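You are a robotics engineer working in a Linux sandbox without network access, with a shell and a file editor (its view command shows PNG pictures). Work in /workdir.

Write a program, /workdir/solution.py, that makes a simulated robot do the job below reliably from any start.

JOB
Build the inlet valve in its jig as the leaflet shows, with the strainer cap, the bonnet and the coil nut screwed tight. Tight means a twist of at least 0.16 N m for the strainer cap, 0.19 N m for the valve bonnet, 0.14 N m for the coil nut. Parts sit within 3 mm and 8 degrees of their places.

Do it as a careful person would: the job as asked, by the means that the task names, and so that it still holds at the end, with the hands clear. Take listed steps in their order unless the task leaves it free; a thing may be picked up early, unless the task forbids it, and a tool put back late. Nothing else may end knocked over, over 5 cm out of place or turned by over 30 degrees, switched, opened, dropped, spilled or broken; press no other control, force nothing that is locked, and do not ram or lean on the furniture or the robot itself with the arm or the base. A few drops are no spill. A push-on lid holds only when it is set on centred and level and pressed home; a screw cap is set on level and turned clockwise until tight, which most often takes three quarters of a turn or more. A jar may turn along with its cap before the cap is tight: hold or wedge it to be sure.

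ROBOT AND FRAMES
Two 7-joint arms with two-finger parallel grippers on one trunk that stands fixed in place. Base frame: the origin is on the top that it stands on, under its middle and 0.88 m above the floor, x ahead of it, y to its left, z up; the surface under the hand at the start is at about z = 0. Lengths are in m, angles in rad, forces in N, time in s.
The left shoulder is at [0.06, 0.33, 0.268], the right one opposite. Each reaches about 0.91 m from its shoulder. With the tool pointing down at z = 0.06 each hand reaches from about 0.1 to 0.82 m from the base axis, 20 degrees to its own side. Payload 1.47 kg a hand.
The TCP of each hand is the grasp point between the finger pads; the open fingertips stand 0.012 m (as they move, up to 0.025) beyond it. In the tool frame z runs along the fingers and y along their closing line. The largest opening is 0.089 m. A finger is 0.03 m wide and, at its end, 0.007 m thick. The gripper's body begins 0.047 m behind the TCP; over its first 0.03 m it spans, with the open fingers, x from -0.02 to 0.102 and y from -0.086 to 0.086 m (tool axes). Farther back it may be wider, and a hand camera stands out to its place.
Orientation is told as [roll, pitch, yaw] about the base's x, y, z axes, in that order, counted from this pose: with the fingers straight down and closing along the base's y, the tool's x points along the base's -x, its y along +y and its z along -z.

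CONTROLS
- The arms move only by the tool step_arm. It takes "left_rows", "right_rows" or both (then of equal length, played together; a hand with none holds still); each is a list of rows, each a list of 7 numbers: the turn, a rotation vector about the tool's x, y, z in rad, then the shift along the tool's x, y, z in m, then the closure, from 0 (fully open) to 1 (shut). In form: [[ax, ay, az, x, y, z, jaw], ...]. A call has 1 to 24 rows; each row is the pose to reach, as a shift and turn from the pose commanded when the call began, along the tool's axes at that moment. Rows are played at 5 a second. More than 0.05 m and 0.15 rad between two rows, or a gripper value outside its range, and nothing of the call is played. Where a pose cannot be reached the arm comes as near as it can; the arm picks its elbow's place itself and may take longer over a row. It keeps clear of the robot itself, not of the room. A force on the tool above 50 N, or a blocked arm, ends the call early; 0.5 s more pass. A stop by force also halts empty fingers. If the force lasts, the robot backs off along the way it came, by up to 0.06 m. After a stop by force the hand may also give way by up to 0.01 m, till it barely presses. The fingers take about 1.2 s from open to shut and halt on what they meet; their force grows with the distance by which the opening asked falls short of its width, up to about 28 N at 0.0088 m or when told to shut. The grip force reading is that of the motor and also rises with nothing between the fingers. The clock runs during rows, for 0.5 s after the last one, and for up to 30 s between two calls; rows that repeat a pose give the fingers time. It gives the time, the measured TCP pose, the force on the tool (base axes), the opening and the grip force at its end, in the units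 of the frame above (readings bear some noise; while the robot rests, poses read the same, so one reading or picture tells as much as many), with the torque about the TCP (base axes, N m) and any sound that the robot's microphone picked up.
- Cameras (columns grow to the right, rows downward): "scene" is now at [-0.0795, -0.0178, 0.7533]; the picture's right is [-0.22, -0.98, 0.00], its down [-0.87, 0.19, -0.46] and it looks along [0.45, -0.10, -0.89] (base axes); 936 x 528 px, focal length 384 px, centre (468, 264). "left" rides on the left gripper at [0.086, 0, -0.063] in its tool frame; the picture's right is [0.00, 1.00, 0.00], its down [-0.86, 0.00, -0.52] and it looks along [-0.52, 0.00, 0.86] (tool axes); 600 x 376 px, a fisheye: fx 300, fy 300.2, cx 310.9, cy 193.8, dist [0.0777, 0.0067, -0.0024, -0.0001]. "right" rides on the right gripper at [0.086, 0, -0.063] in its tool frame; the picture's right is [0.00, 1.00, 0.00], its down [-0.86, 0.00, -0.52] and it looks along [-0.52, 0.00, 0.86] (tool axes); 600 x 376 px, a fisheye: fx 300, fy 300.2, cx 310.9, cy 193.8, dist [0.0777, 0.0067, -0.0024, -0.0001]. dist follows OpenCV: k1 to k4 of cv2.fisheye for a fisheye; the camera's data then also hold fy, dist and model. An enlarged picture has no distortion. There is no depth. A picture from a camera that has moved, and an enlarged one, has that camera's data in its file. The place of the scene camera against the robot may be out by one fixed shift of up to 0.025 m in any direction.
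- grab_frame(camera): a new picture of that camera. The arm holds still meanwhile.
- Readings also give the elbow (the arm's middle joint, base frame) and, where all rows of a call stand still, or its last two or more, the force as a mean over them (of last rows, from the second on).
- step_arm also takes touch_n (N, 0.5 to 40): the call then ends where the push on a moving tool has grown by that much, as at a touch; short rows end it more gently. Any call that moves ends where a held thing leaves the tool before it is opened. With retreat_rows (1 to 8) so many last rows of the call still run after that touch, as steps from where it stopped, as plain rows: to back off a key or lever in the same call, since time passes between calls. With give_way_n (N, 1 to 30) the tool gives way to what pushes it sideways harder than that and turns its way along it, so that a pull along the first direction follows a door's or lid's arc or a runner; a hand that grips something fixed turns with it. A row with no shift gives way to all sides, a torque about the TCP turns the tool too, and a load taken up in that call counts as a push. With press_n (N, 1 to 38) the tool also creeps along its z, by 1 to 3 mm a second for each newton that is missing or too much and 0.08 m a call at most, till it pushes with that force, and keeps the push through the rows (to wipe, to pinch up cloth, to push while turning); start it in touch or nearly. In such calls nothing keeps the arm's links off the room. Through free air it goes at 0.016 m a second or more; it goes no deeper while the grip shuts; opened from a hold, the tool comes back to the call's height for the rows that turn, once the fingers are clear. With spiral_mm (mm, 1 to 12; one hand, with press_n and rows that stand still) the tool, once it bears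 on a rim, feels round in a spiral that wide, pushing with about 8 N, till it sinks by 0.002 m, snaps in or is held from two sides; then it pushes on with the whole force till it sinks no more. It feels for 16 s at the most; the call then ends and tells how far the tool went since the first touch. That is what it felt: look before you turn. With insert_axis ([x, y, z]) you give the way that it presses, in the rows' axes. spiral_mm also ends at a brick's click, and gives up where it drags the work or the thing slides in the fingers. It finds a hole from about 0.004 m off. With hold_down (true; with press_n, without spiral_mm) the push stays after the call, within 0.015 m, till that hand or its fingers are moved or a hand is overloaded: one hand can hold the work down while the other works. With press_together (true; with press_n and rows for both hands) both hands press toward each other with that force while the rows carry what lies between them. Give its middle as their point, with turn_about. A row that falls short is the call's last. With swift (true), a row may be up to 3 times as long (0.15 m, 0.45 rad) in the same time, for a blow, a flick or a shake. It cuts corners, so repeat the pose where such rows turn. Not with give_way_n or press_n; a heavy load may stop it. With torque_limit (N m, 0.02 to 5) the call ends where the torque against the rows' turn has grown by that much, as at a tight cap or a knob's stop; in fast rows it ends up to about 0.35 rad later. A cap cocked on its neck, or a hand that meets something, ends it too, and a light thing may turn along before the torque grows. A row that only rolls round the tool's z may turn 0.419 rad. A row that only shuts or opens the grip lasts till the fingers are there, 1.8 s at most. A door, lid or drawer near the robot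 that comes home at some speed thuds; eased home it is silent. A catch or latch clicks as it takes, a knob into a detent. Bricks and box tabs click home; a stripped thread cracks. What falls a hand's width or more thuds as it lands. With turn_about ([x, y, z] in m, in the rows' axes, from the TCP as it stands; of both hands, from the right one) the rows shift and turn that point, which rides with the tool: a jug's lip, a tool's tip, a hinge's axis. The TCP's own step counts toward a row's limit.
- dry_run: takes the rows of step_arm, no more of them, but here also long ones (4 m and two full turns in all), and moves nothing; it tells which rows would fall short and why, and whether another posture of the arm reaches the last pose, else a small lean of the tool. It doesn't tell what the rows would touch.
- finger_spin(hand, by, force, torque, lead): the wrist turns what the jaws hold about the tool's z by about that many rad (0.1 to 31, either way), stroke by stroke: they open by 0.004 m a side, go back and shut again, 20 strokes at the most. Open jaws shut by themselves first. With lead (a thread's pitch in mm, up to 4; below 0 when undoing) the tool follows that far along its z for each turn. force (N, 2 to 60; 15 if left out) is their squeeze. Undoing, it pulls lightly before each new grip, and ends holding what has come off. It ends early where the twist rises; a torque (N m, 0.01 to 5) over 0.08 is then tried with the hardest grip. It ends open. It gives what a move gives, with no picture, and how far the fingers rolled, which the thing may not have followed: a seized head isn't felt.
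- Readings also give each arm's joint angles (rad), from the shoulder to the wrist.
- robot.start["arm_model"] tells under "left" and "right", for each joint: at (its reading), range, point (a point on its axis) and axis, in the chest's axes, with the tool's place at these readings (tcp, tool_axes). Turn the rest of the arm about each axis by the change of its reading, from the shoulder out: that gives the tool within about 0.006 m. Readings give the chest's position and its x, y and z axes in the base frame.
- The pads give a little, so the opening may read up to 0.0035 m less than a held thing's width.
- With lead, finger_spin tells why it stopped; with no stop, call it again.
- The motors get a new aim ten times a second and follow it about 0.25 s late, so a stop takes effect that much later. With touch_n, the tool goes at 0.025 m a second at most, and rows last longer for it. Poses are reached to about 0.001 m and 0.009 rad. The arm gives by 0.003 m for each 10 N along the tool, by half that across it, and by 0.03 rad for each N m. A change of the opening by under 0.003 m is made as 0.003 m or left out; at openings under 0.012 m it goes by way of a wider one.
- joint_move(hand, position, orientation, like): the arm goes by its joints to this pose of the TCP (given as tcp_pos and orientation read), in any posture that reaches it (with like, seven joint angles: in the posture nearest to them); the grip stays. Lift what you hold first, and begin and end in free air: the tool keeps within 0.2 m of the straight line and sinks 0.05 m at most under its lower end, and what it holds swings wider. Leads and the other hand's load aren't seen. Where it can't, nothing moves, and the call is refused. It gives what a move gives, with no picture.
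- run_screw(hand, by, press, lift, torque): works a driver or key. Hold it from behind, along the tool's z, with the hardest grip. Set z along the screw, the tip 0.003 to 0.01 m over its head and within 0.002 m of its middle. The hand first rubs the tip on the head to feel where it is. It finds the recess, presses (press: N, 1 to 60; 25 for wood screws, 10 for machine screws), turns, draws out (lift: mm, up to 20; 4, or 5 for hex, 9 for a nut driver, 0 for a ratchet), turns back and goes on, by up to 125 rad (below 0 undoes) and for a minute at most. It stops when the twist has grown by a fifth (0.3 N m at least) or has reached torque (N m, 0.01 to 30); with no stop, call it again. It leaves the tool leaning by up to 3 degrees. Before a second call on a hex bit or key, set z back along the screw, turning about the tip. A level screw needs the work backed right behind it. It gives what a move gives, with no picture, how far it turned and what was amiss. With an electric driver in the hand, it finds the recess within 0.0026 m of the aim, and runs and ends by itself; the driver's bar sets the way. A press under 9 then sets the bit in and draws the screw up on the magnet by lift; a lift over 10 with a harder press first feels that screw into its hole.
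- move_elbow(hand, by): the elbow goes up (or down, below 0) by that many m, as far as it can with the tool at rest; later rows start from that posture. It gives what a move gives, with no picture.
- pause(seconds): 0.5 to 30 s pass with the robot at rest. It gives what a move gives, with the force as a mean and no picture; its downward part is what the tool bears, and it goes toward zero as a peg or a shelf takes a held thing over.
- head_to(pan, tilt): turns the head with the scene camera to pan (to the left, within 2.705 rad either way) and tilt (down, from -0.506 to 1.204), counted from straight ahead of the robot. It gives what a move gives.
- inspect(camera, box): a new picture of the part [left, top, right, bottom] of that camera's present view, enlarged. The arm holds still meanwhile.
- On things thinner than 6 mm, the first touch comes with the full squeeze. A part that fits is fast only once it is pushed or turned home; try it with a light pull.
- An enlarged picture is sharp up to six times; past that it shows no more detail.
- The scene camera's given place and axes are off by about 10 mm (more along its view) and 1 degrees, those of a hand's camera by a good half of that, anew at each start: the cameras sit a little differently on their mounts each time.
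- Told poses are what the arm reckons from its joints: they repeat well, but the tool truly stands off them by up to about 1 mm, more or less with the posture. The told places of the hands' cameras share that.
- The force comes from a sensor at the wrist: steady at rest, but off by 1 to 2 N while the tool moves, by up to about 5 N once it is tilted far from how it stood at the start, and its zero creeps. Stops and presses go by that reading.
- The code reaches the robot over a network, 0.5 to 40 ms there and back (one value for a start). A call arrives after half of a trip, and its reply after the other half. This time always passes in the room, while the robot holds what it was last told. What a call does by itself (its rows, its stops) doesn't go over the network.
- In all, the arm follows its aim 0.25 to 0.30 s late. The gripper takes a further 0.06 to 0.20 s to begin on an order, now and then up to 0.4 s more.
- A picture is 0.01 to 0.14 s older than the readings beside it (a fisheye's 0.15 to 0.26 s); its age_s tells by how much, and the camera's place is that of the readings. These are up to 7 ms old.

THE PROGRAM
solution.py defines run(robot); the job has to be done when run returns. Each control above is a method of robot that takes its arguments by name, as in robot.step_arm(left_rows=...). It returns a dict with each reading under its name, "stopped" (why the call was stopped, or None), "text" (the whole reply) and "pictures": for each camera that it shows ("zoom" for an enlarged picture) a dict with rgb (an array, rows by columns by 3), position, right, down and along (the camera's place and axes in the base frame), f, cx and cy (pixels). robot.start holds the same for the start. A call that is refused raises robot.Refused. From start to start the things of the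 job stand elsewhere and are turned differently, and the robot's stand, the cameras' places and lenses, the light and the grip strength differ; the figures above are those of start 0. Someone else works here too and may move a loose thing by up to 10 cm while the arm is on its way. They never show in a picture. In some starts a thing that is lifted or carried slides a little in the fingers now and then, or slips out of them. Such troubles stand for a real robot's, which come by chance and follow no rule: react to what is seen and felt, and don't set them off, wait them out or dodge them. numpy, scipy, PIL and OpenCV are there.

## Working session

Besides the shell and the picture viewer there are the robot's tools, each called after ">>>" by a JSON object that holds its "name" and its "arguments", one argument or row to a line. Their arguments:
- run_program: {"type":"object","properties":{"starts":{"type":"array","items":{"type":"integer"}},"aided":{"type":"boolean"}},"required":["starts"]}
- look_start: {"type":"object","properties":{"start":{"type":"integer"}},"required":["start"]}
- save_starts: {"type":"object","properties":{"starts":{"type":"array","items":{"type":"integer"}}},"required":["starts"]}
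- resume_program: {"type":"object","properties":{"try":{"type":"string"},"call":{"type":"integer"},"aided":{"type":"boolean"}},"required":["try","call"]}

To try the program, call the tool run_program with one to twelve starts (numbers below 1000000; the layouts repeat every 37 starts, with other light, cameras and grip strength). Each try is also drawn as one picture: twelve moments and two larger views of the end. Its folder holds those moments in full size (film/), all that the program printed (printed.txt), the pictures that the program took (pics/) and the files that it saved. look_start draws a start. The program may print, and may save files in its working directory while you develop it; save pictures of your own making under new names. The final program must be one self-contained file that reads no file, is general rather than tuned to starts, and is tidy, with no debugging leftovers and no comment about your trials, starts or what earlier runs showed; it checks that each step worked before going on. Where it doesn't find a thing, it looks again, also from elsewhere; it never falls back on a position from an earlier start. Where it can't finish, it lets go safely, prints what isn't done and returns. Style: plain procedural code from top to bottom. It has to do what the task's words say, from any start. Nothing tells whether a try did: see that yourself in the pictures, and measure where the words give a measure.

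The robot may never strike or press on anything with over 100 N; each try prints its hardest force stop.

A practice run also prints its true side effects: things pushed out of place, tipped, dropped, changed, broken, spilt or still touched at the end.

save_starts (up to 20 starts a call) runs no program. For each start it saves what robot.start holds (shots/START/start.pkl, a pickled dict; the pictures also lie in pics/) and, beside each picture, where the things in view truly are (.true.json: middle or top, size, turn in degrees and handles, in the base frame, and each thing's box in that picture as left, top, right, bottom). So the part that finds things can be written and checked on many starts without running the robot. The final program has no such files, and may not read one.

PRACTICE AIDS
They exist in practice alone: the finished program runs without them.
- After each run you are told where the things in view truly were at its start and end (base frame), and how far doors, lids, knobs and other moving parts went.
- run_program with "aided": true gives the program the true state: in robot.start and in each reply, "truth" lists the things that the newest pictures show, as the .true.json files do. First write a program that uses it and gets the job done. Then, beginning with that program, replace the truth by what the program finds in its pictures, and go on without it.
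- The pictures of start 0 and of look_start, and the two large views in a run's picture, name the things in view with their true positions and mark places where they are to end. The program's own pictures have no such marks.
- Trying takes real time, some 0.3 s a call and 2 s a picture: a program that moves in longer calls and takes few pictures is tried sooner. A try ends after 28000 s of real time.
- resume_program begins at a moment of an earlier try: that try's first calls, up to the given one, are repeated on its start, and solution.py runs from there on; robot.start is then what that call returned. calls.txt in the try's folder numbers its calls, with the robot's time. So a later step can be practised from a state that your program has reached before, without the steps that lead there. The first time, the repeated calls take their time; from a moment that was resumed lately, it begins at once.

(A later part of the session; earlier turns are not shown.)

>>> {"name": "run_program", "arguments": {
  "starts": [1112,1115,1122,1123,1129,1131,1132,1140],
  "aided": true
}}

```text
start 1112: the program ran to its end; ended at 1977 s after 1014 calls; force stops 0; side effects: none; picture: runs/034_start1112/film.png
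truly, at the start (base frame, m): mesh strainer middle [0.352, 0.091, 0.03], turned 136.0 degrees; valve diaphragm middle [0.354, -0.151, 0.022], turned -43.0 degrees; valve plunger middle [0.204, -0.039, 0.033], turned 57.0 degrees; plunger spring middle [0.285, -0.266, 0.02], turned 63.0 degrees; solenoid coil middle [0.384, -0.359, 0.03], turned -142.0 degrees; strainer cap middle [0.266, 0.117, 0.024], turned 102.0 degrees; valve bonnet middle [0.205, -0.344, 0.029], turned -161.0 degrees; coil nut middle [0.282, -0.009, 0.019], turned -149.0 degrees; power switch middle [0.314, -0.445, 0.246], turned to 0.0 degrees (shut 0.0, open 70.0); blower switch middle [0.314, -0.525, 0.246], turned to 0.0 degrees (shut 0.0, open 70.0); water valve lever middle [0.206, -0.475, 0.065], turned to 0.0 degrees (shut 0.0, open 90.0); inlet valve body middle [0.265, -0.119, 0.03], turned -90.0 degrees; valve kit board middle [0.3, -0.12, 0.015], turned -90.0 degrees; valve leaflet middle [0.622, -0.021, 0.133], turned -87.0 degrees; humidifier door middle [0.268, -0.789, 0.297], turned to 0.1 degrees (shut 0.0, open 112.0); scaly water panel middle [0.338, -0.79, 0.274], turned -90.0 degrees
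truly, at the end (base frame, m): mesh strainer middle [0.266, -0.08, 0.04], turned 138.0 degrees; valve diaphragm middle [0.265, -0.148, 0.046], turned -100.0 degrees; valve plunger middle [0.265, -0.148, 0.061], turned 58.0 degrees; plunger spring middle [0.264, -0.148, 0.082], turned 64.0 degrees; solenoid coil middle [0.269, -0.148, 0.08], turned -90.0 degrees; strainer cap middle [0.265, -0.08, 0.052], turned -151.0 degrees; valve bonnet middle [0.265, -0.148, 0.076], turned 163.0 degrees; coil nut middle [0.265, -0.148, 0.106], turned 101.0 degrees; water panel carton middle [0.323, 0.338, 0.082], turned -90.0 degrees; humidity dial middle [0.315, -0.485, 0.348], turned to 0.0 degrees (shut 0.0, open 270.0); new pad frame middle [0.392, 0.421, 0.029], turned -92.0 degrees; power switch middle [0.314, -0.445, 0.246], turned to 0.0 degrees (shut 0.0, open 70.0); blower switch middle [0.314, -0.525, 0.246], turned to 0.0 degrees (shut 0.0, open 70.0)
truly, parts that move: power switch turns from 0 (shut) to 70 (open) degrees: 0 at the start, 0 to 0 on the way, 0 at the end; blower switch turns from 0 (shut) to 70 (open) degrees: 0 at the start, 0 to 0 on the way, 0 at the end; water valve lever turns from 0 (shut) to 90 (open) degrees: 0 at the start, 0 to 0 on the way, 0 at the end; humidifier door turns from 0 (shut) to 112 (open) degrees: 0.1 at the start, 0.1 to 0.1 on the way, 0.1 at the end; humidity dial turns from 0 (shut) to 270 (open) degrees: 0 at the start, 0 to 0 on the way, 0 at the end
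FORCED DROP strainer cap [ 22. -30.   0.]
Trouble: forced.
FORCED DROP valve diaphragm [-23. -35.   0.]
Trouble: forced.
Trouble: the valve bonnet didn't come up with the hand.
FORCED DROP valve bonnet [ 22. -25.   0.]
Trouble: forced.
Trouble: the valve bonnet didn't come up with the hand.
FORCED DROP solenoid coil [-13.   6.   0.]
Trouble: forced.
FORCED DROP coil nut [18. 38.  0.]
Trouble: forced.
real 2000 cpu 218 MB 472

start 1115: the program ran to its end; ended at 410 s after 287 calls; force stops 0; side effects: none; picture: runs/034_start1115/film.png
truly, at the start (base frame, m): mesh strainer middle [0.318, -0.2, 0.03], turned 105.0 degrees; valve diaphragm middle [0.426, -0.164, 0.022], turned 32.0 degrees; valve plunger middle [0.173, -0.233, 0.033], turned 14.0 degrees; plunger spring middle [0.433, -0.084, 0.02], turned -136.0 degrees; solenoid coil middle [0.344, -0.344, 0.03], turned 139.0 degrees; strainer cap middle [0.308, 0.01, 0.024], turned 126.0 degrees; valve bonnet middle [0.209, -0.087, 0.029], turned 62.0 degrees; coil nut middle [0.42, -0.244, 0.019], turned 20.0 degrees; power switch middle [0.314, -0.445, 0.246], turned to 0.0 degrees (shut 0.0, open 70.0); blower switch middle [0.314, -0.525, 0.246], turned to 0.0 degrees (shut 0.0, open 70.0); water valve lever middle [0.206, -0.475, 0.065], turned to 0.0 degrees (shut 0.0, open 90.0); valve leaflet middle [0.593, -0.06, 0.133], turned -84.0 degrees; inlet valve body middle [0.265, -0.119, 0.03], turned -90.0 degrees; valve kit board middle [0.3, -0.12, 0.015], turned -90.0 degrees; humidifier door middle [0.268, -0.788, 0.297], turned to 0.1 degrees (shut 0.0, open 112.0); scaly water panel middle [0.338, -0.79, 0.274], turned -90.0 degrees
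truly, at the end (base frame, m): mesh strainer middle [0.237, -0.077, 0.02], turned -153.0 degrees; valve diaphragm middle [0.426, -0.164, 0.022], turned 32.0 degrees; valve plunger middle [0.173, -0.233, 0.033], turned 14.0 degrees; plunger spring middle [0.433, -0.084, 0.02], turned -136.0 degrees; solenoid coil middle [0.344, -0.344, 0.03], turned 139.0 degrees; strainer cap middle [0.308, 0.01, 0.024], turned 126.0 degrees; valve bonnet middle [0.193, -0.069, 0.029], turned 117.0 degrees; coil nut middle [0.42, -0.244, 0.019], turned 20.0 degrees; water panel carton middle [0.323, 0.338, 0.082], turned -90.0 degrees; humidity dial middle [0.315, -0.485, 0.348], turned to 0.0 degrees (shut 0.0, open 270.0); new pad frame middle [0.392, 0.421, 0.029], turned -92.0 degrees; power switch middle [0.314, -0.445, 0.246], turned to 0.0 degrees (shut 0.0, open 70.0); blower switch middle [0.314, -0.525, 0.246], turned to 0.0 degrees (shut 0.0, open 70.0)
truly, parts that move: power switch turns from 0 (shut) to 70 (open) degrees: 0 at the start, 0 to 0 on the way, 0 at the end; blower switch turns from 0 (shut) to 70 (open) degrees: 0 at the start, 0 to 0 on the way, 0 at the end; water valve lever turns from 0 (shut) to 90 (open) degrees: 0 at the start, 0 to 0 on the way, 0 at the end; humidifier door turns from 0 (shut) to 112 (open) degrees: 0.1 at the start, 0.1 to 0.1 on the way, 0.1 at the end; humidity dial turns from 0 (shut) to 270 (open) degrees: 0 at the start, 0 to 0 on the way, 0 at the end
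FORCED DROP mesh strainer [-37. -22.   0.]
Trouble: forced.
Trouble: there is no room to take the mesh strainer.
Trouble: there is no room to take the mesh strainer.
Trouble: there is no room to take the mesh strainer.
Trouble: there is no room to take the mesh strainer.
Trouble: there is no room to take the mesh strainer.
Trouble: there is no room to take the mesh strainer.
Trouble: there is no room to take the mesh strainer.
Trouble: there is no room to take the mesh strainer.
Stopped: the mesh strainer doesn't go in. Not fitted: mesh strainer, strainer cap, valve diaphragm, valve plunger, plunger spring, valve bonnet, solenoid coil, coil nut.
real 427 cpu 71 MB 342

start 1122: the program ran to its end; ended at 1907 s after 956 calls; force stops 0; side effects: none; picture: runs/034_start1122/film.png
truly, at the start (base frame, m): mesh strainer middle [0.174, 0.117, 0.03], turned 28.0 degrees; valve diaphragm middle [0.186, 0.02, 0.022], turned 129.0 degrees; valve plunger middle [0.202, -0.213, 0.033], turned 89.0 degrees; plunger spring middle [0.432, -0.177, 0.02], turned -100.0 degrees; solenoid coil middle [0.37, -0.348, 0.03], turned 146.0 degrees; strainer cap middle [0.344, 0.115, 0.024], turned -158.0 degrees; valve bonnet middle [0.413, 0.042, 0.029], turned -148.0 degrees; coil nut middle [0.338, -0.099, 0.019], turned 157.0 degrees; humidity dial middle [0.315, -0.485, 0.348], turned to 0.0 degrees (shut 0.0, open 270.0); power switch middle [0.314, -0.445, 0.246], turned to 0.0 degrees (shut 0.0, open 70.0); blower switch middle [0.314, -0.525, 0.246], turned to 0.0 degrees (shut 0.0, open 70.0); valve leaflet middle [0.613, -0.061, 0.133], turned -100.0 degrees; valve kit board middle [0.3, -0.12, 0.015], turned -90.0 degrees; inlet valve body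 middle [0.265, -0.119, 0.03], turned -90.0 degrees; water valve lever middle [0.206, -0.475, 0.065], turned to 0.0 degrees (shut 0.0, open 90.0); water panel carton middle [0.323, 0.338, 0.082], turned -90.0 degrees
truly, at the end (base frame, m): mesh strainer middle [0.264, -0.08, 0.04], turned 144.0 degrees; valve diaphragm middle [0.265, -0.149, 0.046], turned 110.0 degrees; valve plunger middle [0.266, -0.149, 0.061], turned 97.0 degrees; plunger spring middle [0.266, -0.149, 0.082], turned 10.0 degrees; solenoid coil middle [0.269, -0.149, 0.08], turned -91.0 degrees; strainer cap middle [0.265, -0.08, 0.052], turned 90.0 degrees; valve bonnet middle [0.265, -0.148, 0.076], turned -145.0 degrees; coil nut middle [0.265, -0.148, 0.106], turned -135.0 degrees; water panel carton middle [0.323, 0.338, 0.082], turned -90.0 degrees; humidity dial middle [0.315, -0.485, 0.348], turned to 0.0 degrees (shut 0.0, open 270.0); new pad frame middle [0.392, 0.421, 0.029], turned -92.0 degrees; power switch middle [0.314, -0.445, 0.246], turned to 0.0 degrees (shut 0.0, open 70.0); blower switch middle [0.314, -0.525, 0.246], turned to 0.0 degrees (shut 0.0, open 70.0)
truly, parts that move: humidity dial turns from 0 (shut) to 270 (open) degrees: 0 at the start, 0 to 0 on the way, 0 at the end; power switch turns from 0 (shut) to 70 (open) degrees: 0 at the start, 0 to 0 on the way, 0 at the end; blower switch turns from 0 (shut) to 70 (open) degrees: 0 at the start, 0 to 0 on the way, 0 at the end; water valve lever turns from 0 (shut) to 90 (open) degrees: 0 at the start, 0 to 0 on the way, 0 at the end
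FORCED DROP mesh strainer [14. 12.  0.]
Trouble: forced.
FORCED DROP strainer cap [-8.  2.  0.]
Trouble: forced.
FORCED DROP plunger spring [14. 18.  0.]
Trouble: forced.
Trouble: the plunger spring has swung in the fingers.
FORCED DROP valve bonnet [-1.  1.  0.]
Trouble: forced.
FORCED DROP coil nut [ -0. -18.   0.]
Trouble: forced.
real 1927 cpu 223 MB 476

start 1123: the program ran to its end; ended at 2882 s after 1696 calls; force stops 0; side effects: iv cap on the floor; picture: runs/034_start1123/film.png
truly, at the start (base frame, m): mesh strainer middle [0.424, -0.134, 0.03], turned 45.0 degrees; valve diaphragm middle [0.282, 0.08, 0.022], turned -90.0 degrees; valve plunger middle [0.275, -0.294, 0.033], turned 119.0 degrees; plunger spring middle [0.411, -0.075, 0.02], turned 93.0 degrees; solenoid coil middle [0.19, -0.308, 0.03], turned -42.0 degrees; strainer cap middle [0.301, 0.019, 0.024], turned 174.0 degrees; valve bonnet middle [0.42, -0.261, 0.029], turned -77.0 degrees; coil nut middle [0.36, -0.061, 0.019], turned 160.0 degrees; humidity dial middle [0.315, -0.485, 0.348], turned to 0.0 degrees (shut 0.0, open 270.0); power switch middle [0.314, -0.445, 0.246], turned to 0.0 degrees (shut 0.0, open 70.0); blower switch middle [0.314, -0.525, 0.246], turned to 0.0 degrees (shut 0.0, open 70.0); water valve lever middle [0.206, -0.475, 0.065], turned to 0.0 degrees (shut 0.0, open 90.0); inlet valve body middle [0.265, -0.119, 0.03], turned -90.0 degrees; valve kit board middle [0.3, -0.12, 0.015], turned -90.0 degrees; valve leaflet middle [0.614, -0.136, 0.133], turned -85.0 degrees; humidifier door middle [0.268, -0.788, 0.297], turned to 0.1 degrees (shut 0.0, open 112.0)
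truly, at the end (base frame, m): mesh strainer middle [0.265, -0.08, 0.04], turned 67.0 degrees; valve diaphragm middle [0.282, 0.08, 0.022], turned -90.0 degrees; valve plunger middle [0.275, -0.294, 0.033], turned 119.0 degrees; plunger spring middle [0.411, -0.075, 0.02], turned 93.0 degrees; solenoid coil middle [0.19, -0.308, 0.03], turned -43.0 degrees; strainer cap middle [-0.131, -0.107, -0.864], turned -14.0 degrees; valve bonnet middle [0.417, -0.262, 0.029], turned -96.0 degrees; coil nut middle [0.36, -0.061, 0.019], turned 160.0 degrees; water panel carton middle [0.323, 0.338, 0.082], turned -90.0 degrees; humidity dial middle [0.315, -0.485, 0.348], turned to 0.0 degrees (shut 0.0, open 270.0); new pad frame middle [0.392, 0.421, 0.029], turned -92.0 degrees; power switch middle [0.314, -0.445, 0.246], turned to 0.0 degrees (shut 0.0, open 70.0); blower switch middle [0.314, -0.525, 0.246], turned to 0.0 degrees (shut 0.0, open 70.0)
truly, parts that move: humidity dial turns from 0 (shut) to 270 (open) degrees: 0 at the start, 0 to 0 on the way, 0 at the end; power switch turns from 0 (shut) to 70 (open) degrees: 0 at the start, 0 to 0 on the way, 0 at the end; blower switch turns from 0 (shut) to 70 (open) degrees: 0 at the start, 0 to 0 on the way, 0 at the end; water valve lever turns from 0 (shut) to 90 (open) degrees: 0 at the start, 0 to 0 on the way, 0 at the end; humidifier door turns from 0 (shut) to 112 (open) degrees: 0.1 at the start, 0.1 to 0.1 on the way, 0.1 at the end
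FORCED DROP mesh strainer [-7.  4.  0.]
Trouble: forced.
FORCED DROP strainer cap [-9. 15.  0.]
Trouble: forced.
Trouble: the strainer cap isn't in sight.
Trouble: stopped (right hand): the arm was blocked (forearm on something outside); the commanded pose is now the measured one.
Trouble: the strainer cap isn't in sight.
Trouble: the strainer cap isn't in sight.
Trouble: the strainer cap isn't in sight.
Trouble: the strainer cap isn't in sight.
Trouble: the strainer cap isn't in sight.
Trouble: the strainer cap isn't in sight.
Stopped: the strainer cap doesn't go in. Not fitted: strainer cap, valve diaphragm, valve plunger, plunger spring, valve bonnet, solenoid coil, coil nut.
real 2907 cpu 918 MB 343

start 1129: the program ran to its end; ended at 1482 s after 699 calls; force stops 0; side effects: none; picture: runs/034_start1129/film.png
truly, at the start (base frame, m): mesh strainer middle [0.349, -0.083, 0.03], turned 127.0 degrees; valve diaphragm middle [0.181, -0.25, 0.022], turned 172.0 degrees; valve plunger middle [0.17, -0.09, 0.033], turned 113.0 degrees; plunger spring middle [0.312, -0.007, 0.02], turned -168.0 degrees; solenoid coil middle [0.295, -0.306, 0.03], turned -105.0 degrees; strainer cap middle [0.268, 0.001, 0.024], turned -112.0 degrees; valve bonnet middle [0.426, -0.208, 0.029], turned -97.0 degrees; coil nut middle [0.239, -0.234, 0.019], turned -168.0 degrees; power switch middle [0.314, -0.445, 0.246], turned to 0.0 degrees (shut 0.0, open 70.0); humidity dial middle [0.315, -0.485, 0.348], turned to 0.0 degrees (shut 0.0, open 270.0); blower switch middle [0.314, -0.525, 0.246], turned to 0.0 degrees (shut 0.0, open 70.0); water valve lever middle [0.206, -0.475, 0.065], turned to 0.0 degrees (shut 0.0, open 90.0); valve leaflet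 middle [0.602, -0.144, 0.133], turned -92.0 degrees; valve kit board middle [0.3, -0.12, 0.015], turned -90.0 degrees; inlet valve body middle [0.265, -0.119, 0.03], turned -90.0 degrees; humidifier door middle [0.268, -0.788, 0.297], turned to 0.1 degrees (shut 0.0, open 112.0)
truly, at the end (base frame, m): mesh strainer middle [0.265, -0.08, 0.04], turned 151.0 degrees; valve diaphragm middle [0.265, -0.148, 0.046], turned -45.0 degrees; valve plunger middle [0.265, -0.148, 0.061], turned 136.0 degrees; plunger spring middle [0.265, -0.148, 0.082], turned 158.0 degrees; solenoid coil middle [0.269, -0.147, 0.08], turned -90.0 degrees; strainer cap middle [0.265, -0.08, 0.052], turned -112.0 degrees; valve bonnet middle [0.265, -0.148, 0.076], turned 79.0 degrees; coil nut middle [0.265, -0.148, 0.106], turned 16.0 degrees; water panel carton middle [0.323, 0.338, 0.082], turned -90.0 degrees; humidity dial middle [0.315, -0.485, 0.348], turned to 0.0 degrees (shut 0.0, open 270.0); new pad frame middle [0.392, 0.421, 0.029], turned -92.0 degrees; power switch middle [0.314, -0.445, 0.246], turned to 0.0 degrees (shut 0.0, open 70.0); blower switch middle [0.314, -0.525, 0.246], turned to 0.0 degrees (shut 0.0, open 70.0)
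truly, parts that move: power switch turns from 0 (shut) to 70 (open) degrees: 0 at the start, 0 to 0 on the way, 0 at the end; humidity dial turns from 0 (shut) to 270 (open) degrees: 0 at the start, 0 to 0 on the way, 0 at the end; blower switch turns from 0 (shut) to 70 (open) degrees: 0 at the start, 0 to 0 on the way, 0 at the end; water valve lever turns from 0 (shut) to 90 (open) degrees: 0 at the start, 0 to 0 on the way, 0 at the end; humidifier door turns from 0 (shut) to 112 (open) degrees: 0.1 at the start, 0.1 to 0.1 on the way, 0.1 at the end
FORCED DROP valve diaphragm [-0. -6.  0.]
Trouble: forced.
Trouble: the valve diaphragm isn't where it was.
Trouble: the valve diaphragm isn't where it was.
FORCED DROP solenoid coil [-17. -20.   0.]
Trouble: forced.
Trouble: the coil nut isn't where it was.
real 1568 cpu 132 MB 461

start 1131: the program ran to its end; ended at 128 s after 102 calls; force stops 0; side effects: none; picture: runs/034_start1131/film.png
truly, at the start (base frame, m): mesh strainer middle [0.352, -0.169, 0.03], turned -53.0 degrees; valve diaphragm middle [0.353, -0.263, 0.022], turned 40.0 degrees; valve plunger middle [0.194, 0.063, 0.033], turned -29.0 degrees; plunger spring middle [0.196, -0.182, 0.02], turned -174.0 degrees; solenoid coil middle [0.166, -0.03, 0.03], turned 54.0 degrees; strainer cap middle [0.405, -0.146, 0.024], turned 123.0 degrees; valve bonnet middle [0.418, -0.338, 0.029], turned 1.0 degrees; coil nut middle [0.17, -0.345, 0.019], turned 172.0 degrees; humidity dial middle [0.315, -0.485, 0.348], turned to 0.0 degrees (shut 0.0, open 270.0); power switch middle [0.314, -0.445, 0.246], turned to 0.0 degrees (shut 0.0, open 70.0); blower switch middle [0.314, -0.525, 0.246], turned to 0.0 degrees (shut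 0.0, open 70.0); valve leaflet middle [0.622, -0.191, 0.133], turned -93.0 degrees; water valve lever middle [0.206, -0.475, 0.065], turned to 0.0 degrees (shut 0.0, open 90.0); valve kit board middle [0.3, -0.12, 0.015], turned -90.0 degrees; inlet valve body middle [0.265, -0.119, 0.03], turned -90.0 degrees; humidifier door middle [0.268, -0.788, 0.297], turned to 0.1 degrees (shut 0.0, open 112.0)
truly, at the end (base frame, m): mesh strainer middle [0.352, -0.169, 0.03], turned -53.0 degrees; valve diaphragm middle [0.353, -0.263, 0.022], turned 40.0 degrees; valve plunger middle [0.194, 0.063, 0.033], turned -29.0 degrees; plunger spring middle [0.196, -0.182, 0.02], turned -174.0 degrees; solenoid coil middle [0.166, -0.03, 0.03], turned 54.0 degrees; strainer cap middle [0.405, -0.146, 0.024], turned 123.0 degrees; valve bonnet middle [0.418, -0.338, 0.029], turned 1.0 degrees; coil nut middle [0.17, -0.345, 0.019], turned 172.0 degrees; water valve lever middle [0.206, -0.475, 0.065], turned to 0.0 degrees (shut 0.0, open 90.0); power switch middle [0.314, -0.445, 0.246], turned to 0.0 degrees (shut 0.0, open 70.0); inlet valve body middle [0.265, -0.119, 0.03], turned -90.0 degrees; valve kit board middle [0.3, -0.12, 0.015], turned -90.0 degrees; humidity dial middle [0.315, -0.485, 0.348], turned to 0.0 degrees (shut 0.0, open 270.0); water panel carton middle [0.323, 0.338, 0.082], turned -90.0 degrees; new pad frame middle [0.392, 0.421, 0.029], turned -92.0 degrees
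truly, parts that move: humidity dial turns from 0 (shut) to 270 (open) degrees: 0 at the start, 0 to 0 on the way, 0 at the end; power switch turns from 0 (shut) to 70 (open) degrees: 0 at the start, 0 to 0 on the way, 0 at the end; blower switch turns from 0 (shut) to 70 (open) degrees: 0 at the start, 0 to 0 on the way, 0 at the end; water valve lever turns from 0 (shut) to 90 (open) degrees: 0 at the start, 0 to 0 on the way, 0 at the end; humidifier door turns from 0 (shut) to 112 (open) degrees: 0.1 at the start, 0.1 to 0.1 on the way, 0.1 at the end
Stopped: the right arm can't get out of the way. Not fitted: mesh strainer, strainer cap, valve diaphragm, valve plunger, plunger spring, valve bonnet, solenoid coil, coil nut.
Trouble: the right arm can't get out of the way.
real 143 cpu 23 MB 348

start 1132: the program ran to its end; ended at 2496 s after 1240 calls; force stops 0; side effects: none; picture: runs/034_start1132/film.png
truly, at the start (base frame, m): mesh strainer middle [0.344, -0.049, 0.03], turned 35.0 degrees; valve diaphragm middle [0.422, -0.134, 0.022], turned 87.0 degrees; valve plunger middle [0.233, 0.004, 0.033], turned -32.0 degrees; plunger spring middle [0.318, -0.124, 0.02], turned -47.0 degrees; solenoid coil middle [0.171, -0.051, 0.03], turned 72.0 degrees; strainer cap middle [0.172, 0.112, 0.024], turned -112.0 degrees; valve bonnet middle [0.304, 0.014, 0.029], turned -107.0 degrees; coil nut middle [0.273, -0.242, 0.019], turned 171.0 degrees; blower switch middle [0.314, -0.525, 0.246], turned to 0.0 degrees (shut 0.0, open 70.0); valve leaflet middle [0.619, -0.052, 0.133], turned -78.0 degrees; water panel carton middle [0.323, 0.338, 0.082], turned -90.0 degrees; inlet valve body middle [0.265, -0.119, 0.03], turned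 -90.0 degrees; valve kit board middle [0.3, -0.12, 0.015], turned -90.0 degrees
truly, at the end (base frame, m): mesh strainer middle [0.265, -0.08, 0.04], turned -168.0 degrees; valve diaphragm middle [0.217, -0.114, 0.025], turned -11.0 degrees; valve plunger middle [0.213, -0.14, 0.02], turned 170.0 degrees; plunger spring middle [-0.084, -0.053, 0.006], turned 148.0 degrees; solenoid coil middle [0.269, -0.147, 0.08], turned -88.0 degrees; strainer cap middle [0.265, -0.08, 0.052], turned 44.0 degrees; valve bonnet middle [0.265, -0.148, 0.076], turned 81.0 degrees; coil nut middle [0.265, -0.148, 0.106], turned 158.0 degrees; water panel carton middle [0.323, 0.338, 0.082], turned -90.0 degrees; humidity dial middle [0.315, -0.485, 0.348], turned to 0.0 degrees (shut 0.0, open 270.0); new pad frame middle [0.392, 0.421, 0.029], turned -92.0 degrees; power switch middle [0.314, -0.445, 0.246], turned to 0.0 degrees (shut 0.0, open 70.0); blower switch middle [0.314, -0.525, 0.246], turned to 0.0 degrees (shut 0.0, open 70.0)
truly, parts that move: blower switch turns from 0 (shut) to 70 (open) degrees: 0 at the start, 0 to 0 on the way, 0 at the end; water valve lever turns from 0 (shut) to 90 (open) degrees: 0 at the start, 0 to 0 on the way, 0 at the end; humidity dial turns from 0 (shut) to 270 (open) degrees: 0 at the start, 0 to 0 on the way, 0 at the end; power switch turns from 0 (shut) to 70 (open) degrees: 0 at the start, 0 to 0 on the way, 0 at the end
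FORCED DROP mesh strainer [-6.  6.  0.]
Trouble: forced.
FORCED DROP strainer cap [41.  4.  0.]
Trouble: forced.
FORCED DROP valve diaphragm [ 1. -0.  0.]
Trouble: forced.
FORCED DROP plunger spring [-27. -13.   0.]
Trouble: forced.
FORCED DROP valve bonnet [-3.  5.  0.]
Trouble: forced.
Trouble: the valve bonnet didn't come up with the hand.
Trouble: there is no room to set the valve bonnet down.
Trouble: there is no room to set the valve bonnet down.
Trouble: the valve bonnet has slipped out of the fingers.
FORCED DROP solenoid coil [20. -6.  0.]
Trouble: forced.
Trouble: stopped (right hand): the held thing left the tool; the commanded pose is now the measured one.
Trouble: the solenoid coil has slipped out of the fingers.
FORCED DROP coil nut [ 28. -32.   0.]
Trouble: forced.
Trouble: stopped (left hand): the held thing left the tool; the commanded pose is now the measured one.
real 2479 cpu 335 MB 494

start 1140: the program ran to its end; ended at 1550 s after 733 calls; force stops 0; side effects: none; picture: runs/034_start1140/film.png
truly, at the start (base frame, m): mesh strainer middle [0.395, -0.047, 0.03], turned -82.0 degrees; valve diaphragm middle [0.161, -0.079, 0.022], turned 120.0 degrees; valve plunger middle [0.192, -0.223, 0.033], turned -101.0 degrees; plunger spring middle [0.203, 0.04, 0.02], turned -118.0 degrees; solenoid coil middle [0.406, -0.338, 0.03], turned -164.0 degrees; strainer cap middle [0.305, 0.114, 0.024], turned -140.0 degrees; valve bonnet middle [0.244, -0.265, 0.029], turned -97.0 degrees; coil nut middle [0.263, -0.34, 0.019], turned -54.0 degrees; humidity dial middle [0.315, -0.485, 0.348], turned to 0.0 degrees (shut 0.0, open 270.0); power switch middle [0.314, -0.445, 0.246], turned to 0.0 degrees (shut 0.0, open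 70.0); blower switch middle [0.314, -0.525, 0.246], turned to 0.0 degrees (shut 0.0, open 70.0); water valve lever middle [0.206, -0.475, 0.065], turned to 0.0 degrees (shut 0.0, open 90.0); inlet valve body middle [0.265, -0.119, 0.03], turned -90.0 degrees; valve kit board middle [0.3, -0.12, 0.015], turned -90.0 degrees; valve leaflet middle [0.609, -0.02, 0.133], turned -84.0 degrees; humidifier door middle [0.268, -0.789, 0.297], turned to 0.1 degrees (shut 0.0, open 112.0)
truly, at the end (base frame, m): mesh strainer middle [0.264, -0.08, 0.04], turned -73.0 degrees; valve diaphragm middle [0.265, -0.148, 0.046], turned 81.0 degrees; valve plunger middle [0.265, -0.148, 0.061], turned -75.0 degrees; plunger spring middle [0.265, -0.149, 0.082], turned -18.0 degrees; solenoid coil middle [0.268, -0.148, 0.08], turned -100.0 degrees; strainer cap middle [0.265, -0.079, 0.052], turned -161.0 degrees; valve bonnet middle [0.265, -0.147, 0.076], turned 84.0 degrees; coil nut middle [0.265, -0.147, 0.106], turned -41.0 degrees; water panel carton middle [0.323, 0.338, 0.082], turned -90.0 degrees; humidity dial middle [0.315, -0.485, 0.348], turned to 0.0 degrees (shut 0.0, open 270.0); new pad frame middle [0.392, 0.421, 0.029], turned -92.0 degrees; power switch middle [0.314, -0.445, 0.246], turned to 0.0 degrees (shut 0.0, open 70.0); blower switch middle [0.314, -0.525, 0.246], turned to 0.0 degrees (shut 0.0, open 70.0)
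truly, parts that move: humidity dial turns from 0 (shut) to 270 (open) degrees: 0 at the start, 0 to 0 on the way, 0 at the end; power switch turns from 0 (shut) to 70 (open) degrees: 0 at the start, 0 to 0 on the way, 0 at the end; blower switch turns from 0 (shut) to 70 (open) degrees: 0 at the start, 0 to 0 on the way, 0 at the end; water valve lever turns from 0 (shut) to 90 (open) degrees: 0 at the start, 0 to 0 on the way, 0 at the end; humidifier door turns from 0 (shut) to 112 (open) degrees: 0.1 at the start, 0.1 to 0.1 on the way, 0.1 at the end
FORCED DROP valve diaphragm [ -6. -13.   0.]
Trouble: forced.
FORCED DROP plunger spring [-17.   4.   0.]
Trouble: forced.
FORCED DROP valve bonnet [1. 0. 0.]
Trouble: forced.
Trouble: the solenoid coil doesn't sit right.
Trouble: the solenoid coil doesn't go down into its seat.
real 1705 cpu 182 MB 499
```

```bash
cd /workdir; tail -12 runs/034_start1131/log.txt | sed 's/  */ /g' | cut -c1-200; echo ----; sed -n '/===== solenoid coil/,$p' runs/034_start1140/log.txt | sed 's/  */ /g' | cut -c1-190
```

```text
[ 69.1] survey 0
[ 98.6] REFUSED joint_move it found no way there; nothing moved
[ 100.2] REFUSED joint_move it found no way there; nothing moved
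[ 101.5] REFUSED joint_move it found no way there; nothing moved
[ 102.5] REFUSED joint_move it found no way there; nothing moved
[ 112.3] REFUSED joint_move it found no way there; nothing moved
[ 113.5] REFUSED joint_move it found no way there; nothing moved
[ 127.9] measure coil nut (170.2,-345.0,19.0) tilt 0.0 az -90 truth [ 170. -345. 19.] tilt 0
[ 127.9] PRINT Stopped: the right arm can't get out of the way. Not fitted: mesh strainer, strainer cap, valve diaphragm, valve plunger, plunger spring, valve bonnet, solenoid coil, coil nut.
[ 127.9] PRINT Trouble: the right arm can't get out of the way.
----
[1128.0] ===== solenoid coil
[1128.0] pick left solenoid coil pitch 15 w 42.0 cost 0.39 [ 1.1 0.9 0. 1.1 0. 0.9 -0.1]
[1135.4] sight solenoid coil True moved [-0.1891 0.304 0. ] truth [ 406. -338. 30.] tilt 0
[1142.6] picked w 41.6 grip 27.4 held [-1.372 0. 13.509] F [0.3, -0.3, 0.9]
[1144.7] set_down (404.7,-239.9,30.0) tilt 0.0 az 90
[1150.0] in hand dx 0.2 dz -0.2 swing 0.3 score 1.03 1.04 
[1158.0] step_arm {'touch_n': 3} -> stopped in row 9 (left hand): TOUCH xyz [ 407.3 -241. 43.3] F [-0.2, 0.2, 0.6] T [-0.07, -0.09, 0.02] w 41.6
[1158.0] lowered, above goal by -0.1
[1158.0] release pitch 15 (405.1,-241.0,29.9) tilt 0.2 az -117
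[1175.5] measure solenoid coil (404.8,-240.6,30.1) tilt 0.2 az 84 truth [ 401. -240. 30.] tilt 0
[1175.5] pick left solenoid coil pitch 0 w 42.0 cost 0.01 [ 1. 0.8 0. 1.2 -0. 1.2 1.4]
[1182.5] sight solenoid coil True moved [-0.2523 -0.2451 0. ] truth [ 401. -240. 30.] tilt 0
[1189.7] picked w 42.0 grip 27.5 held [-1.0095 0. 22.4398] F [-0.1, -0.2, 0.6]
[1196.9] sight valve bonnet True moved [-0.1745 -0.0503 -0. ] truth [ 265. -148. 76.] tilt 0
[1198.2] in hand dx 0.4 dz -0.1 swing 0.4 score 0.97 1.00 
[1209.5] step_arm {'touch_n': 3} -> stopped in row 8 (left hand): TOUCH xyz [ 264.7 -148.1 103.5] F [-0.2, -0.1, 0.6] T [0.03, -0.03, 0.0] w 41.6
[1209.5] lowered, above goal by 0.6
[1209.5] release pitch -0 (265.6,-147.6,81.1) tilt 0.1 az -93
[1221.9] seated? d [ 0.6 -0.6 0.1] tilt 0.3 yaw 6.3 score 1.03 truth [ 269. -148. 80.] tilt 0 -82.0
[1221.9] PRINT Trouble: the solenoid coil doesn't sit right.
[1235.2] seated? d [ 0.3 -0.7 0.2] tilt 0.4 yaw 6.6 score 1.04 truth [ 269. -148. 80.] tilt 0 -82.0
[1235.2] pick left solenoid coil pitch 0 w 42.0 cost 0.12 [ 1.2 0.2 0. 1.9 -0. 1. -1.6]
[1242.5] sight solenoid coil True moved [-0.1383 0.0556 0. ] truth [ 269. -148. 80.] tilt 0
[1249.6] picked w 40.4 grip 27.1 held [-0.2302 0. 21.7595] F [-2.8, -1.6, 1.1]
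[1253.8] sight valve bonnet True moved [ 1.0076 0.0813 -0. ] truth [ 266. -148. 76.] tilt 0
[1255.0] in hand dx -0.1 dz 0.8 swing 1.5 score 0.93 0.99 
[1260.7] step_arm {'touch_n': 4} -> stopped in row 18 (left hand): TOUCH xyz [ 264.5 -147.7 140.5] F [-0.2, -0.3, -0.9] T [0.05, -0.06, -0.01] w 40.4
[1260.7] lowered, above goal by 38.2
[1263.2] step_arm {'touch_n': 4} -> stopped in row 5 (left hand): TOUCH xyz [ 264.2 -148. 140.6] F [-1.2, 0.1, -0.6] T [0.06, 0.0, 0.0] w 40.4
[1263.2] lowered, above goal by 38.3
[1265.5] step_arm {'touch_n': 4} -> stopped in row 4 (left hand): TOUCH xyz [ 267.2 -147.2 142.3] F [-0.2, -0.2, 0.4] T [0.03, -0.04, -0.01] w 40.4
[1265.5] lowered, above goal by 40.0
[1268.1] step_arm {'touch_n': 4} -> stopped in row 6 (left hand): TOUCH xyz [ 263.8 -147.2 140.9] F [-1.0, -1.6, 0.0] T [-0.04, -0.02, -0.01] w 40.4
[1268.1] lowered, above goal by 38.6
[1270.4] step_arm {'touch_n': 4} -> stopped in row 4 (left hand): TOUCH xyz [ 267.1 -147.8 142.2] F [-0.4, -0.1, 0.7] T [0.02, -0.03, -0.01] w 40.4
[1270.4] lowered, above goal by 39.9
[1272.8] step_arm {'touch_n': 4} -> stopped in row 5 (left hand): TOUCH xyz [ 266.2 -146.1 142.3] F [-0.3, 0.0, 0.8] T [0.03, -0.03, -0.01] w 40.4
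[1272.8] lowered, above goal by 40.0
[1275.4] step_arm {'touch_n': 4} -> stopped in row 6 (left hand): TOUCH xyz [ 264. -148.4 140.1] F [-0.6, 0.4, 0.5] T [0.07, -0.01, -0.01] w 40.4
[1275.4] lowered, above goal by 37.9
[1275.4] PRINT Trouble: the solenoid coil doesn't go down into its seat.
[1277.6] in hand dx 0.2 dz 4.1 swing 2.0 score 0.48 1.05 SLID
[1277.6] set_down (264.5,-148.6,190.0) tilt 2.1 az 23
[1280.8] in hand dx 0.1 dz -0.2 swing -0.1 score 1.01 1.01 
[1288.2] step_arm {'touch_n': 3} -> stopped in row 6 (left hand): TOUCH xyz [ 333.5 -240.8 59.3] F [-0.1, -0.6, 0.3] T [0.01, -0.04, 0.0] w 40.4
[1288.2] lowered, above goal by 3.2
[1288.2] release pitch -2 (334.6,-240.3,33.3) tilt 0.3 az 140
[1302.3] measure solenoid coil (337.6,-238.9,30.1) tilt 0.2 az 91 truth [ 341. -239. 30.] tilt 0
[1302.3] pick left solenoid coil pitch 0 w 42.0 cost 0.02 [ 1.1 0.6 0. 1.4 -0. 1.1 0.9]
[1307.3] sight solenoid coil True moved [-0.5825 0.0471 0. ] truth [ 341. -239. 30.] tilt 0
[1314.5] picked w 41.3 grip 27.4 held [-0.0482 0. 21.7381] F [-0.4, -0.5, 0.3]
[1320.7] sight valve bonnet True moved [ 0.2713 -0.0191 -0. ] truth [ 266. -147. 76.] tilt 0
[1322.8] in hand dx -0.1 dz 0.1 swing 0.2 score 0.94 0.94 
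[1334.5] step_arm {'touch_n': 3} -> stopped in row 10 (left hand): TOUCH xyz [ 265.8 -147.5 102.4] F [-0.5, -0.5, 0.5] T [0.06, -0.1, -0.01] w 41.3
[1334.5] lowered, above goal by 0.2
[1334.5] release pitch 0 (265.7,-147.5,80.7) tilt 0.1 az 40
[1346.4] seated? d [-0. -0.1 0.2] tilt 0.2 yaw 0.4 score 1.04 truth [ 270. -148. 81.] tilt 0 -88.0
[1346.4] ===== coil nut
[1346.4] pick left coil nut pitch 0 w 28.0 cost 0.57 [ 1.3 1. 0. 0.9 -0. 1.3 2.5]
[1354.8] sight coil nut True moved [-0.1484 0.063 0. ] truth [ 263. -340. 19.] tilt 0
[1362.0] picked w 27.2 grip 28.1 held [ 0.343 0. 22.4 ] F [-0.1, -0.2, 0.8]
[1367.7] sight valve bonnet True moved [-0.5923 0.2428 0. ] truth [ 266. -147. 76.] tilt 0
[1369.0] in hand dx 0.6 dz -0.5 swing 0.6 score 1.02 1.03 
[1374.5] step_arm {'touch_n': 4} -> stopped in row 18 (left hand): TOUCH xyz [ 265.5 -147.7 136.1] F [0.2, -0.2, 0.8] T [0.01, -0.02, 0.0] w 27.2
[1374.5] lowered, above goal by 7.7
[1429.0] finger_spin {'by': 15, 'force': 25, 'torque': 0.28, 'lead': 1.5} -> None {'fingers rolled': 14.992, 'strokes': 6} xyz [ 264.7 -147.3 132.7] F [-0.2, -0.1, 0.2] T [0.02, -0.06, 0.0] 
[1484.1] finger_spin {'by': 15, 'force': 25, 'torque': 0.28, 'lead': 1.5} -> None {'fingers rolled': 14.992, 'strokes': 6} xyz [ 265.1 -147.2 129.7] F [-0.1, 0.1, 0.4] T [-0.01, -0.05, 0.0] 
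[1532.9] finger_spin {'by': 15, 'force': 25, 'torque': 0.28, 'lead': 1.5} -> the twist at the wrist rose to the torque asked for {'fingers rolled': 7.662, 'strokes': 5} xyz [ 264.5 -148.2 13
[1545.9] seated? d [-0.5 -0.4 0.3] tilt 0.0 yaw 0.0 score 1.02 truth [ 265. -147. 106.] tilt 0 -41.0
```

```bash
cd /workdir && sed -n '/===== valve bonnet/,/===== solenoid/p' runs/034_start1132/log.txt | sed 's/  */ /g' | cut -c1-170 | tail -42; echo ----; grep -B3 -A3 "blocked" runs/034_start1123/log.txt | sed 's/  */ /g' | cut -c1-260; echo; grep -A4 FORCED runs/034_start1115/log.txt | cut -c1-150
```

```text
[1475.1] PRINT Trouble: there is no room to set the valve bonnet down.
[1475.1] in hand dx 0.1 dz 17.7 swing 29.9 score 0.42 0.54 
[1475.1] set_down (353.0,-58.9,153.4) tilt 13.0 az 135
[1478.3] in hand dx 1.0 dz 9.2 swing -32.9 score 0.43 0.53 
[1482.4] step_arm {'touch_n': 5} -> stopped in row 13 (right hand): TOUCH xyz [388.8 -18.6 87.4] F [-0.7, 2.1, -1.0] T [-0.16, -0.03, 0.09] w 18.1
[1487.7] in hand dx -0.4 dz 17.3 swing 29.5 score 0.39 0.49 
[1491.7] step_arm {'touch_n': 5} -> stopped in row 13 (right hand): TOUCH xyz [ 354.4 -137.5 87.4] F [-0.6, 2.0, -2.2] T [-0.23, -0.09, 0.1] w 18.1
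[1498.0] in hand dx -2.7 dz 11.0 swing -42.6 score 0.44 0.53 
[1501.9] step_arm {'touch_n': 5} -> stopped in row 13 (right hand): TOUCH xyz [318.5 20.7 87.2] F [-1.2, 2.5, -0.1] T [-0.15, -0.03, 0.1] w 18.1
[1507.7] in hand dx 1.4 dz 12.5 swing -28.2 score 0.45 0.59 SLID
[1511.0] in hand dx -1.6 dz 16.5 swing 30.7 score 0.51 0.59 
[1516.7] step_arm {'touch_n': 4} -> stopped in row 3 (right hand): TOUCH xyz [ 429.2 -210.4 88.6] F [-0.4, 2.0, -2.2] T [-0.27, -0.05, 0.11] w 18.1
[1516.7] lowered, above goal by 13.1
[1521.3] in hand dx -0.8 dz 2.9 swing 3.6 score 0.55 0.56 
[1527.0] step_arm {'touch_n': 4} -> stopped in row 3 (right hand): TOUCH xyz [ 358.8 -210.3 88.7] F [-0.2, 1.9, -2.0] T [-0.27, -0.04, 0.12] w 17.6
[1527.0] lowered, above goal by 13.2
[1529.2] PRINT Trouble: there is no room to set the valve bonnet down.
[1529.2] in hand dx 0.3 dz 2.2 swing 4.5 score 0.47 0.52 
[1529.2] set_down (346.3,-205.2,135.6) tilt 0.2 az -22
[1532.7] in hand dx -1.4 dz 16.6 swing 29.0 score 0.45 0.54 
[1538.3] step_arm {'touch_n': 4} -> stopped in row 4 (right hand): TOUCH xyz [ 395.7 -239.9 88.7] F [-0.6, 1.7, -2.2] T [-0.23, -0.06, 0.11] w 17.6
[1538.3] lowered, above goal by 13.2
[1543.0] in hand dx -1.1 dz 17.6 swing 31.3 score 0.47 0.55 
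[1548.7] step_arm {'touch_n': 4} -> stopped in row 3 (right hand): TOUCH xyz [ 358.9 -170.5 88.7] F [-0.5, 2.0, -2.0] T [-0.28, -0.06, 0.12] w 17.6
[1548.7] lowered, above goal by 13.2
[1554.2] in hand dx -0.1 dz 10.4 swing 13.1 score 0.48 0.54 
[1558.6] step_arm {'touch_n': 5} -> stopped in row 14 (right hand): TOUCH xyz [395.8 -11.3 96.7] F [-0.5, 1.5, -1.3] T [-0.26, -0.03, 0.11] w 7.6
[1563.9] PRINT Trouble: the valve bonnet has slipped out of the fingers.
[1567.6] step_arm {'touch_n': 3} -> stopped in row 16 (right hand): TOUCH xyz [336.2 25. 96.7] F [-0.3, 2.0, -2.1] T [-0.28, -0.03, 0.12] w 7.6
[1567.6] release pitch -25 (311.6,35.1,68.7) tilt 0.1 az 90
[1586.1] measure valve bonnet (325.3,29.6,47.5) tilt 0.0 az -90 truth [325. 30. 48.] tilt 0
[1586.1] pick right valve bonnet pitch 0 w 50.0 cost 0.01 [ 0.9 0.1 0. 2.3 0. 0.8 -1.4]
[1591.2] sight valve bonnet True moved [ 0.0735 0.009 -0. ] truth [325. 30. 48.] tilt 0
[1598.3] picked w 49.6 grip 24.2 held [-0.1836 0. -3.4992] F [-0.1, 2.2, 0.1]
[1603.2] sight large port True moved [ 0.722 -0.4987 0. ] 
[1604.6] in hand dx 0.1 dz -0.3 swing 0.3 score 0.83 0.82 
[1614.5] step_arm {'touch_n': 4} -> stopped in row 9 (right hand): TOUCH xyz [ 264.8 -148.2 78.2] F [-0.5, 1.9, -1.6] T [-0.38, -0.05, 0.01] w 49.6
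[1614.5] lowered, above goal by 5.7
[1671.4] finger_spin {'by': 15, 'force': 25, 'torque': 0.38, 'lead': 1.5} -> None {'fingers rolled': 14.992, 'strokes': 6} xyz [ 265.1 -148.3 74.2] F [-0.4, 2.2, 0.1] T [
[1724.2] finger_spin {'by': 15, 'force': 25, 'torque': 0.38, 'lead': 1.5} -> the twist at the wrist rose to the torque asked for {'fingers rolled': 10.001, 'strokes': 6} 
[1739.0] seated? d [-0.2 -0. -0.3] tilt 0.2 yaw 0.0 score 0.92 truth [ 265. -148. 76.] tilt 0 82.0
[1739.0] ===== solenoid coil
----
[ 812.3] measure strainer cap ('NOT at', array([ 0.2545, -0.0998, 0.067 ])) 
[ 829.3] measure strainer cap ('NOT at', array([ 0.2496, -0.1804, 0.0479])) 
[ 829.3] survey 2
[ 838.6] joint_move {} -> stopped (right hand): the arm was blocked (forearm on something outside); the commanded pose is now the measured one {'the right forearm leant on something, up to 76 N': '', 'hardest press of base, trunk or arm so far': '75 N', 'stops
[ 838.6] PRINT Trouble: stopped (right hand): the arm was blocked (forearm on something outside); the commanded pose is now the measured one.
[ 839.8] step_arm {} -> None {'hardest press of base, trunk or arm so far': '75 N', 'stops so far': 1} xyz [ 54.7 -111.9 317.7] F [-0.1, 0.1, -0.4] T [0.04, -0.01, -0.02] w 88.8
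[ 839.8] survey 0
[ 841.4] joint_move {} -> None {'hardest press of base, trunk or arm so far': '75 N', 'stops so far': 1} xyz [ 197.9 -126.2 490.6] F [0.0, 0.2, -0.6] T [0.03, -0.04, -0.03] w 88.8

[ 248.9] PRINT FORCED DROP mesh strainer [-37. -22.   0.]
[ 252.2] PRINT Trouble: forced.
[ 257.1] measure mesh strainer ('NOT at', array([ 0.2282, -0.1022,  0.03  ])) 
[ 257.1] survey 0
[ 294.2] measure mesh strainer (237.1,-76.7,19.6) tilt 90.0 az -63 truth [237. -77.  20.] tilt 90
```

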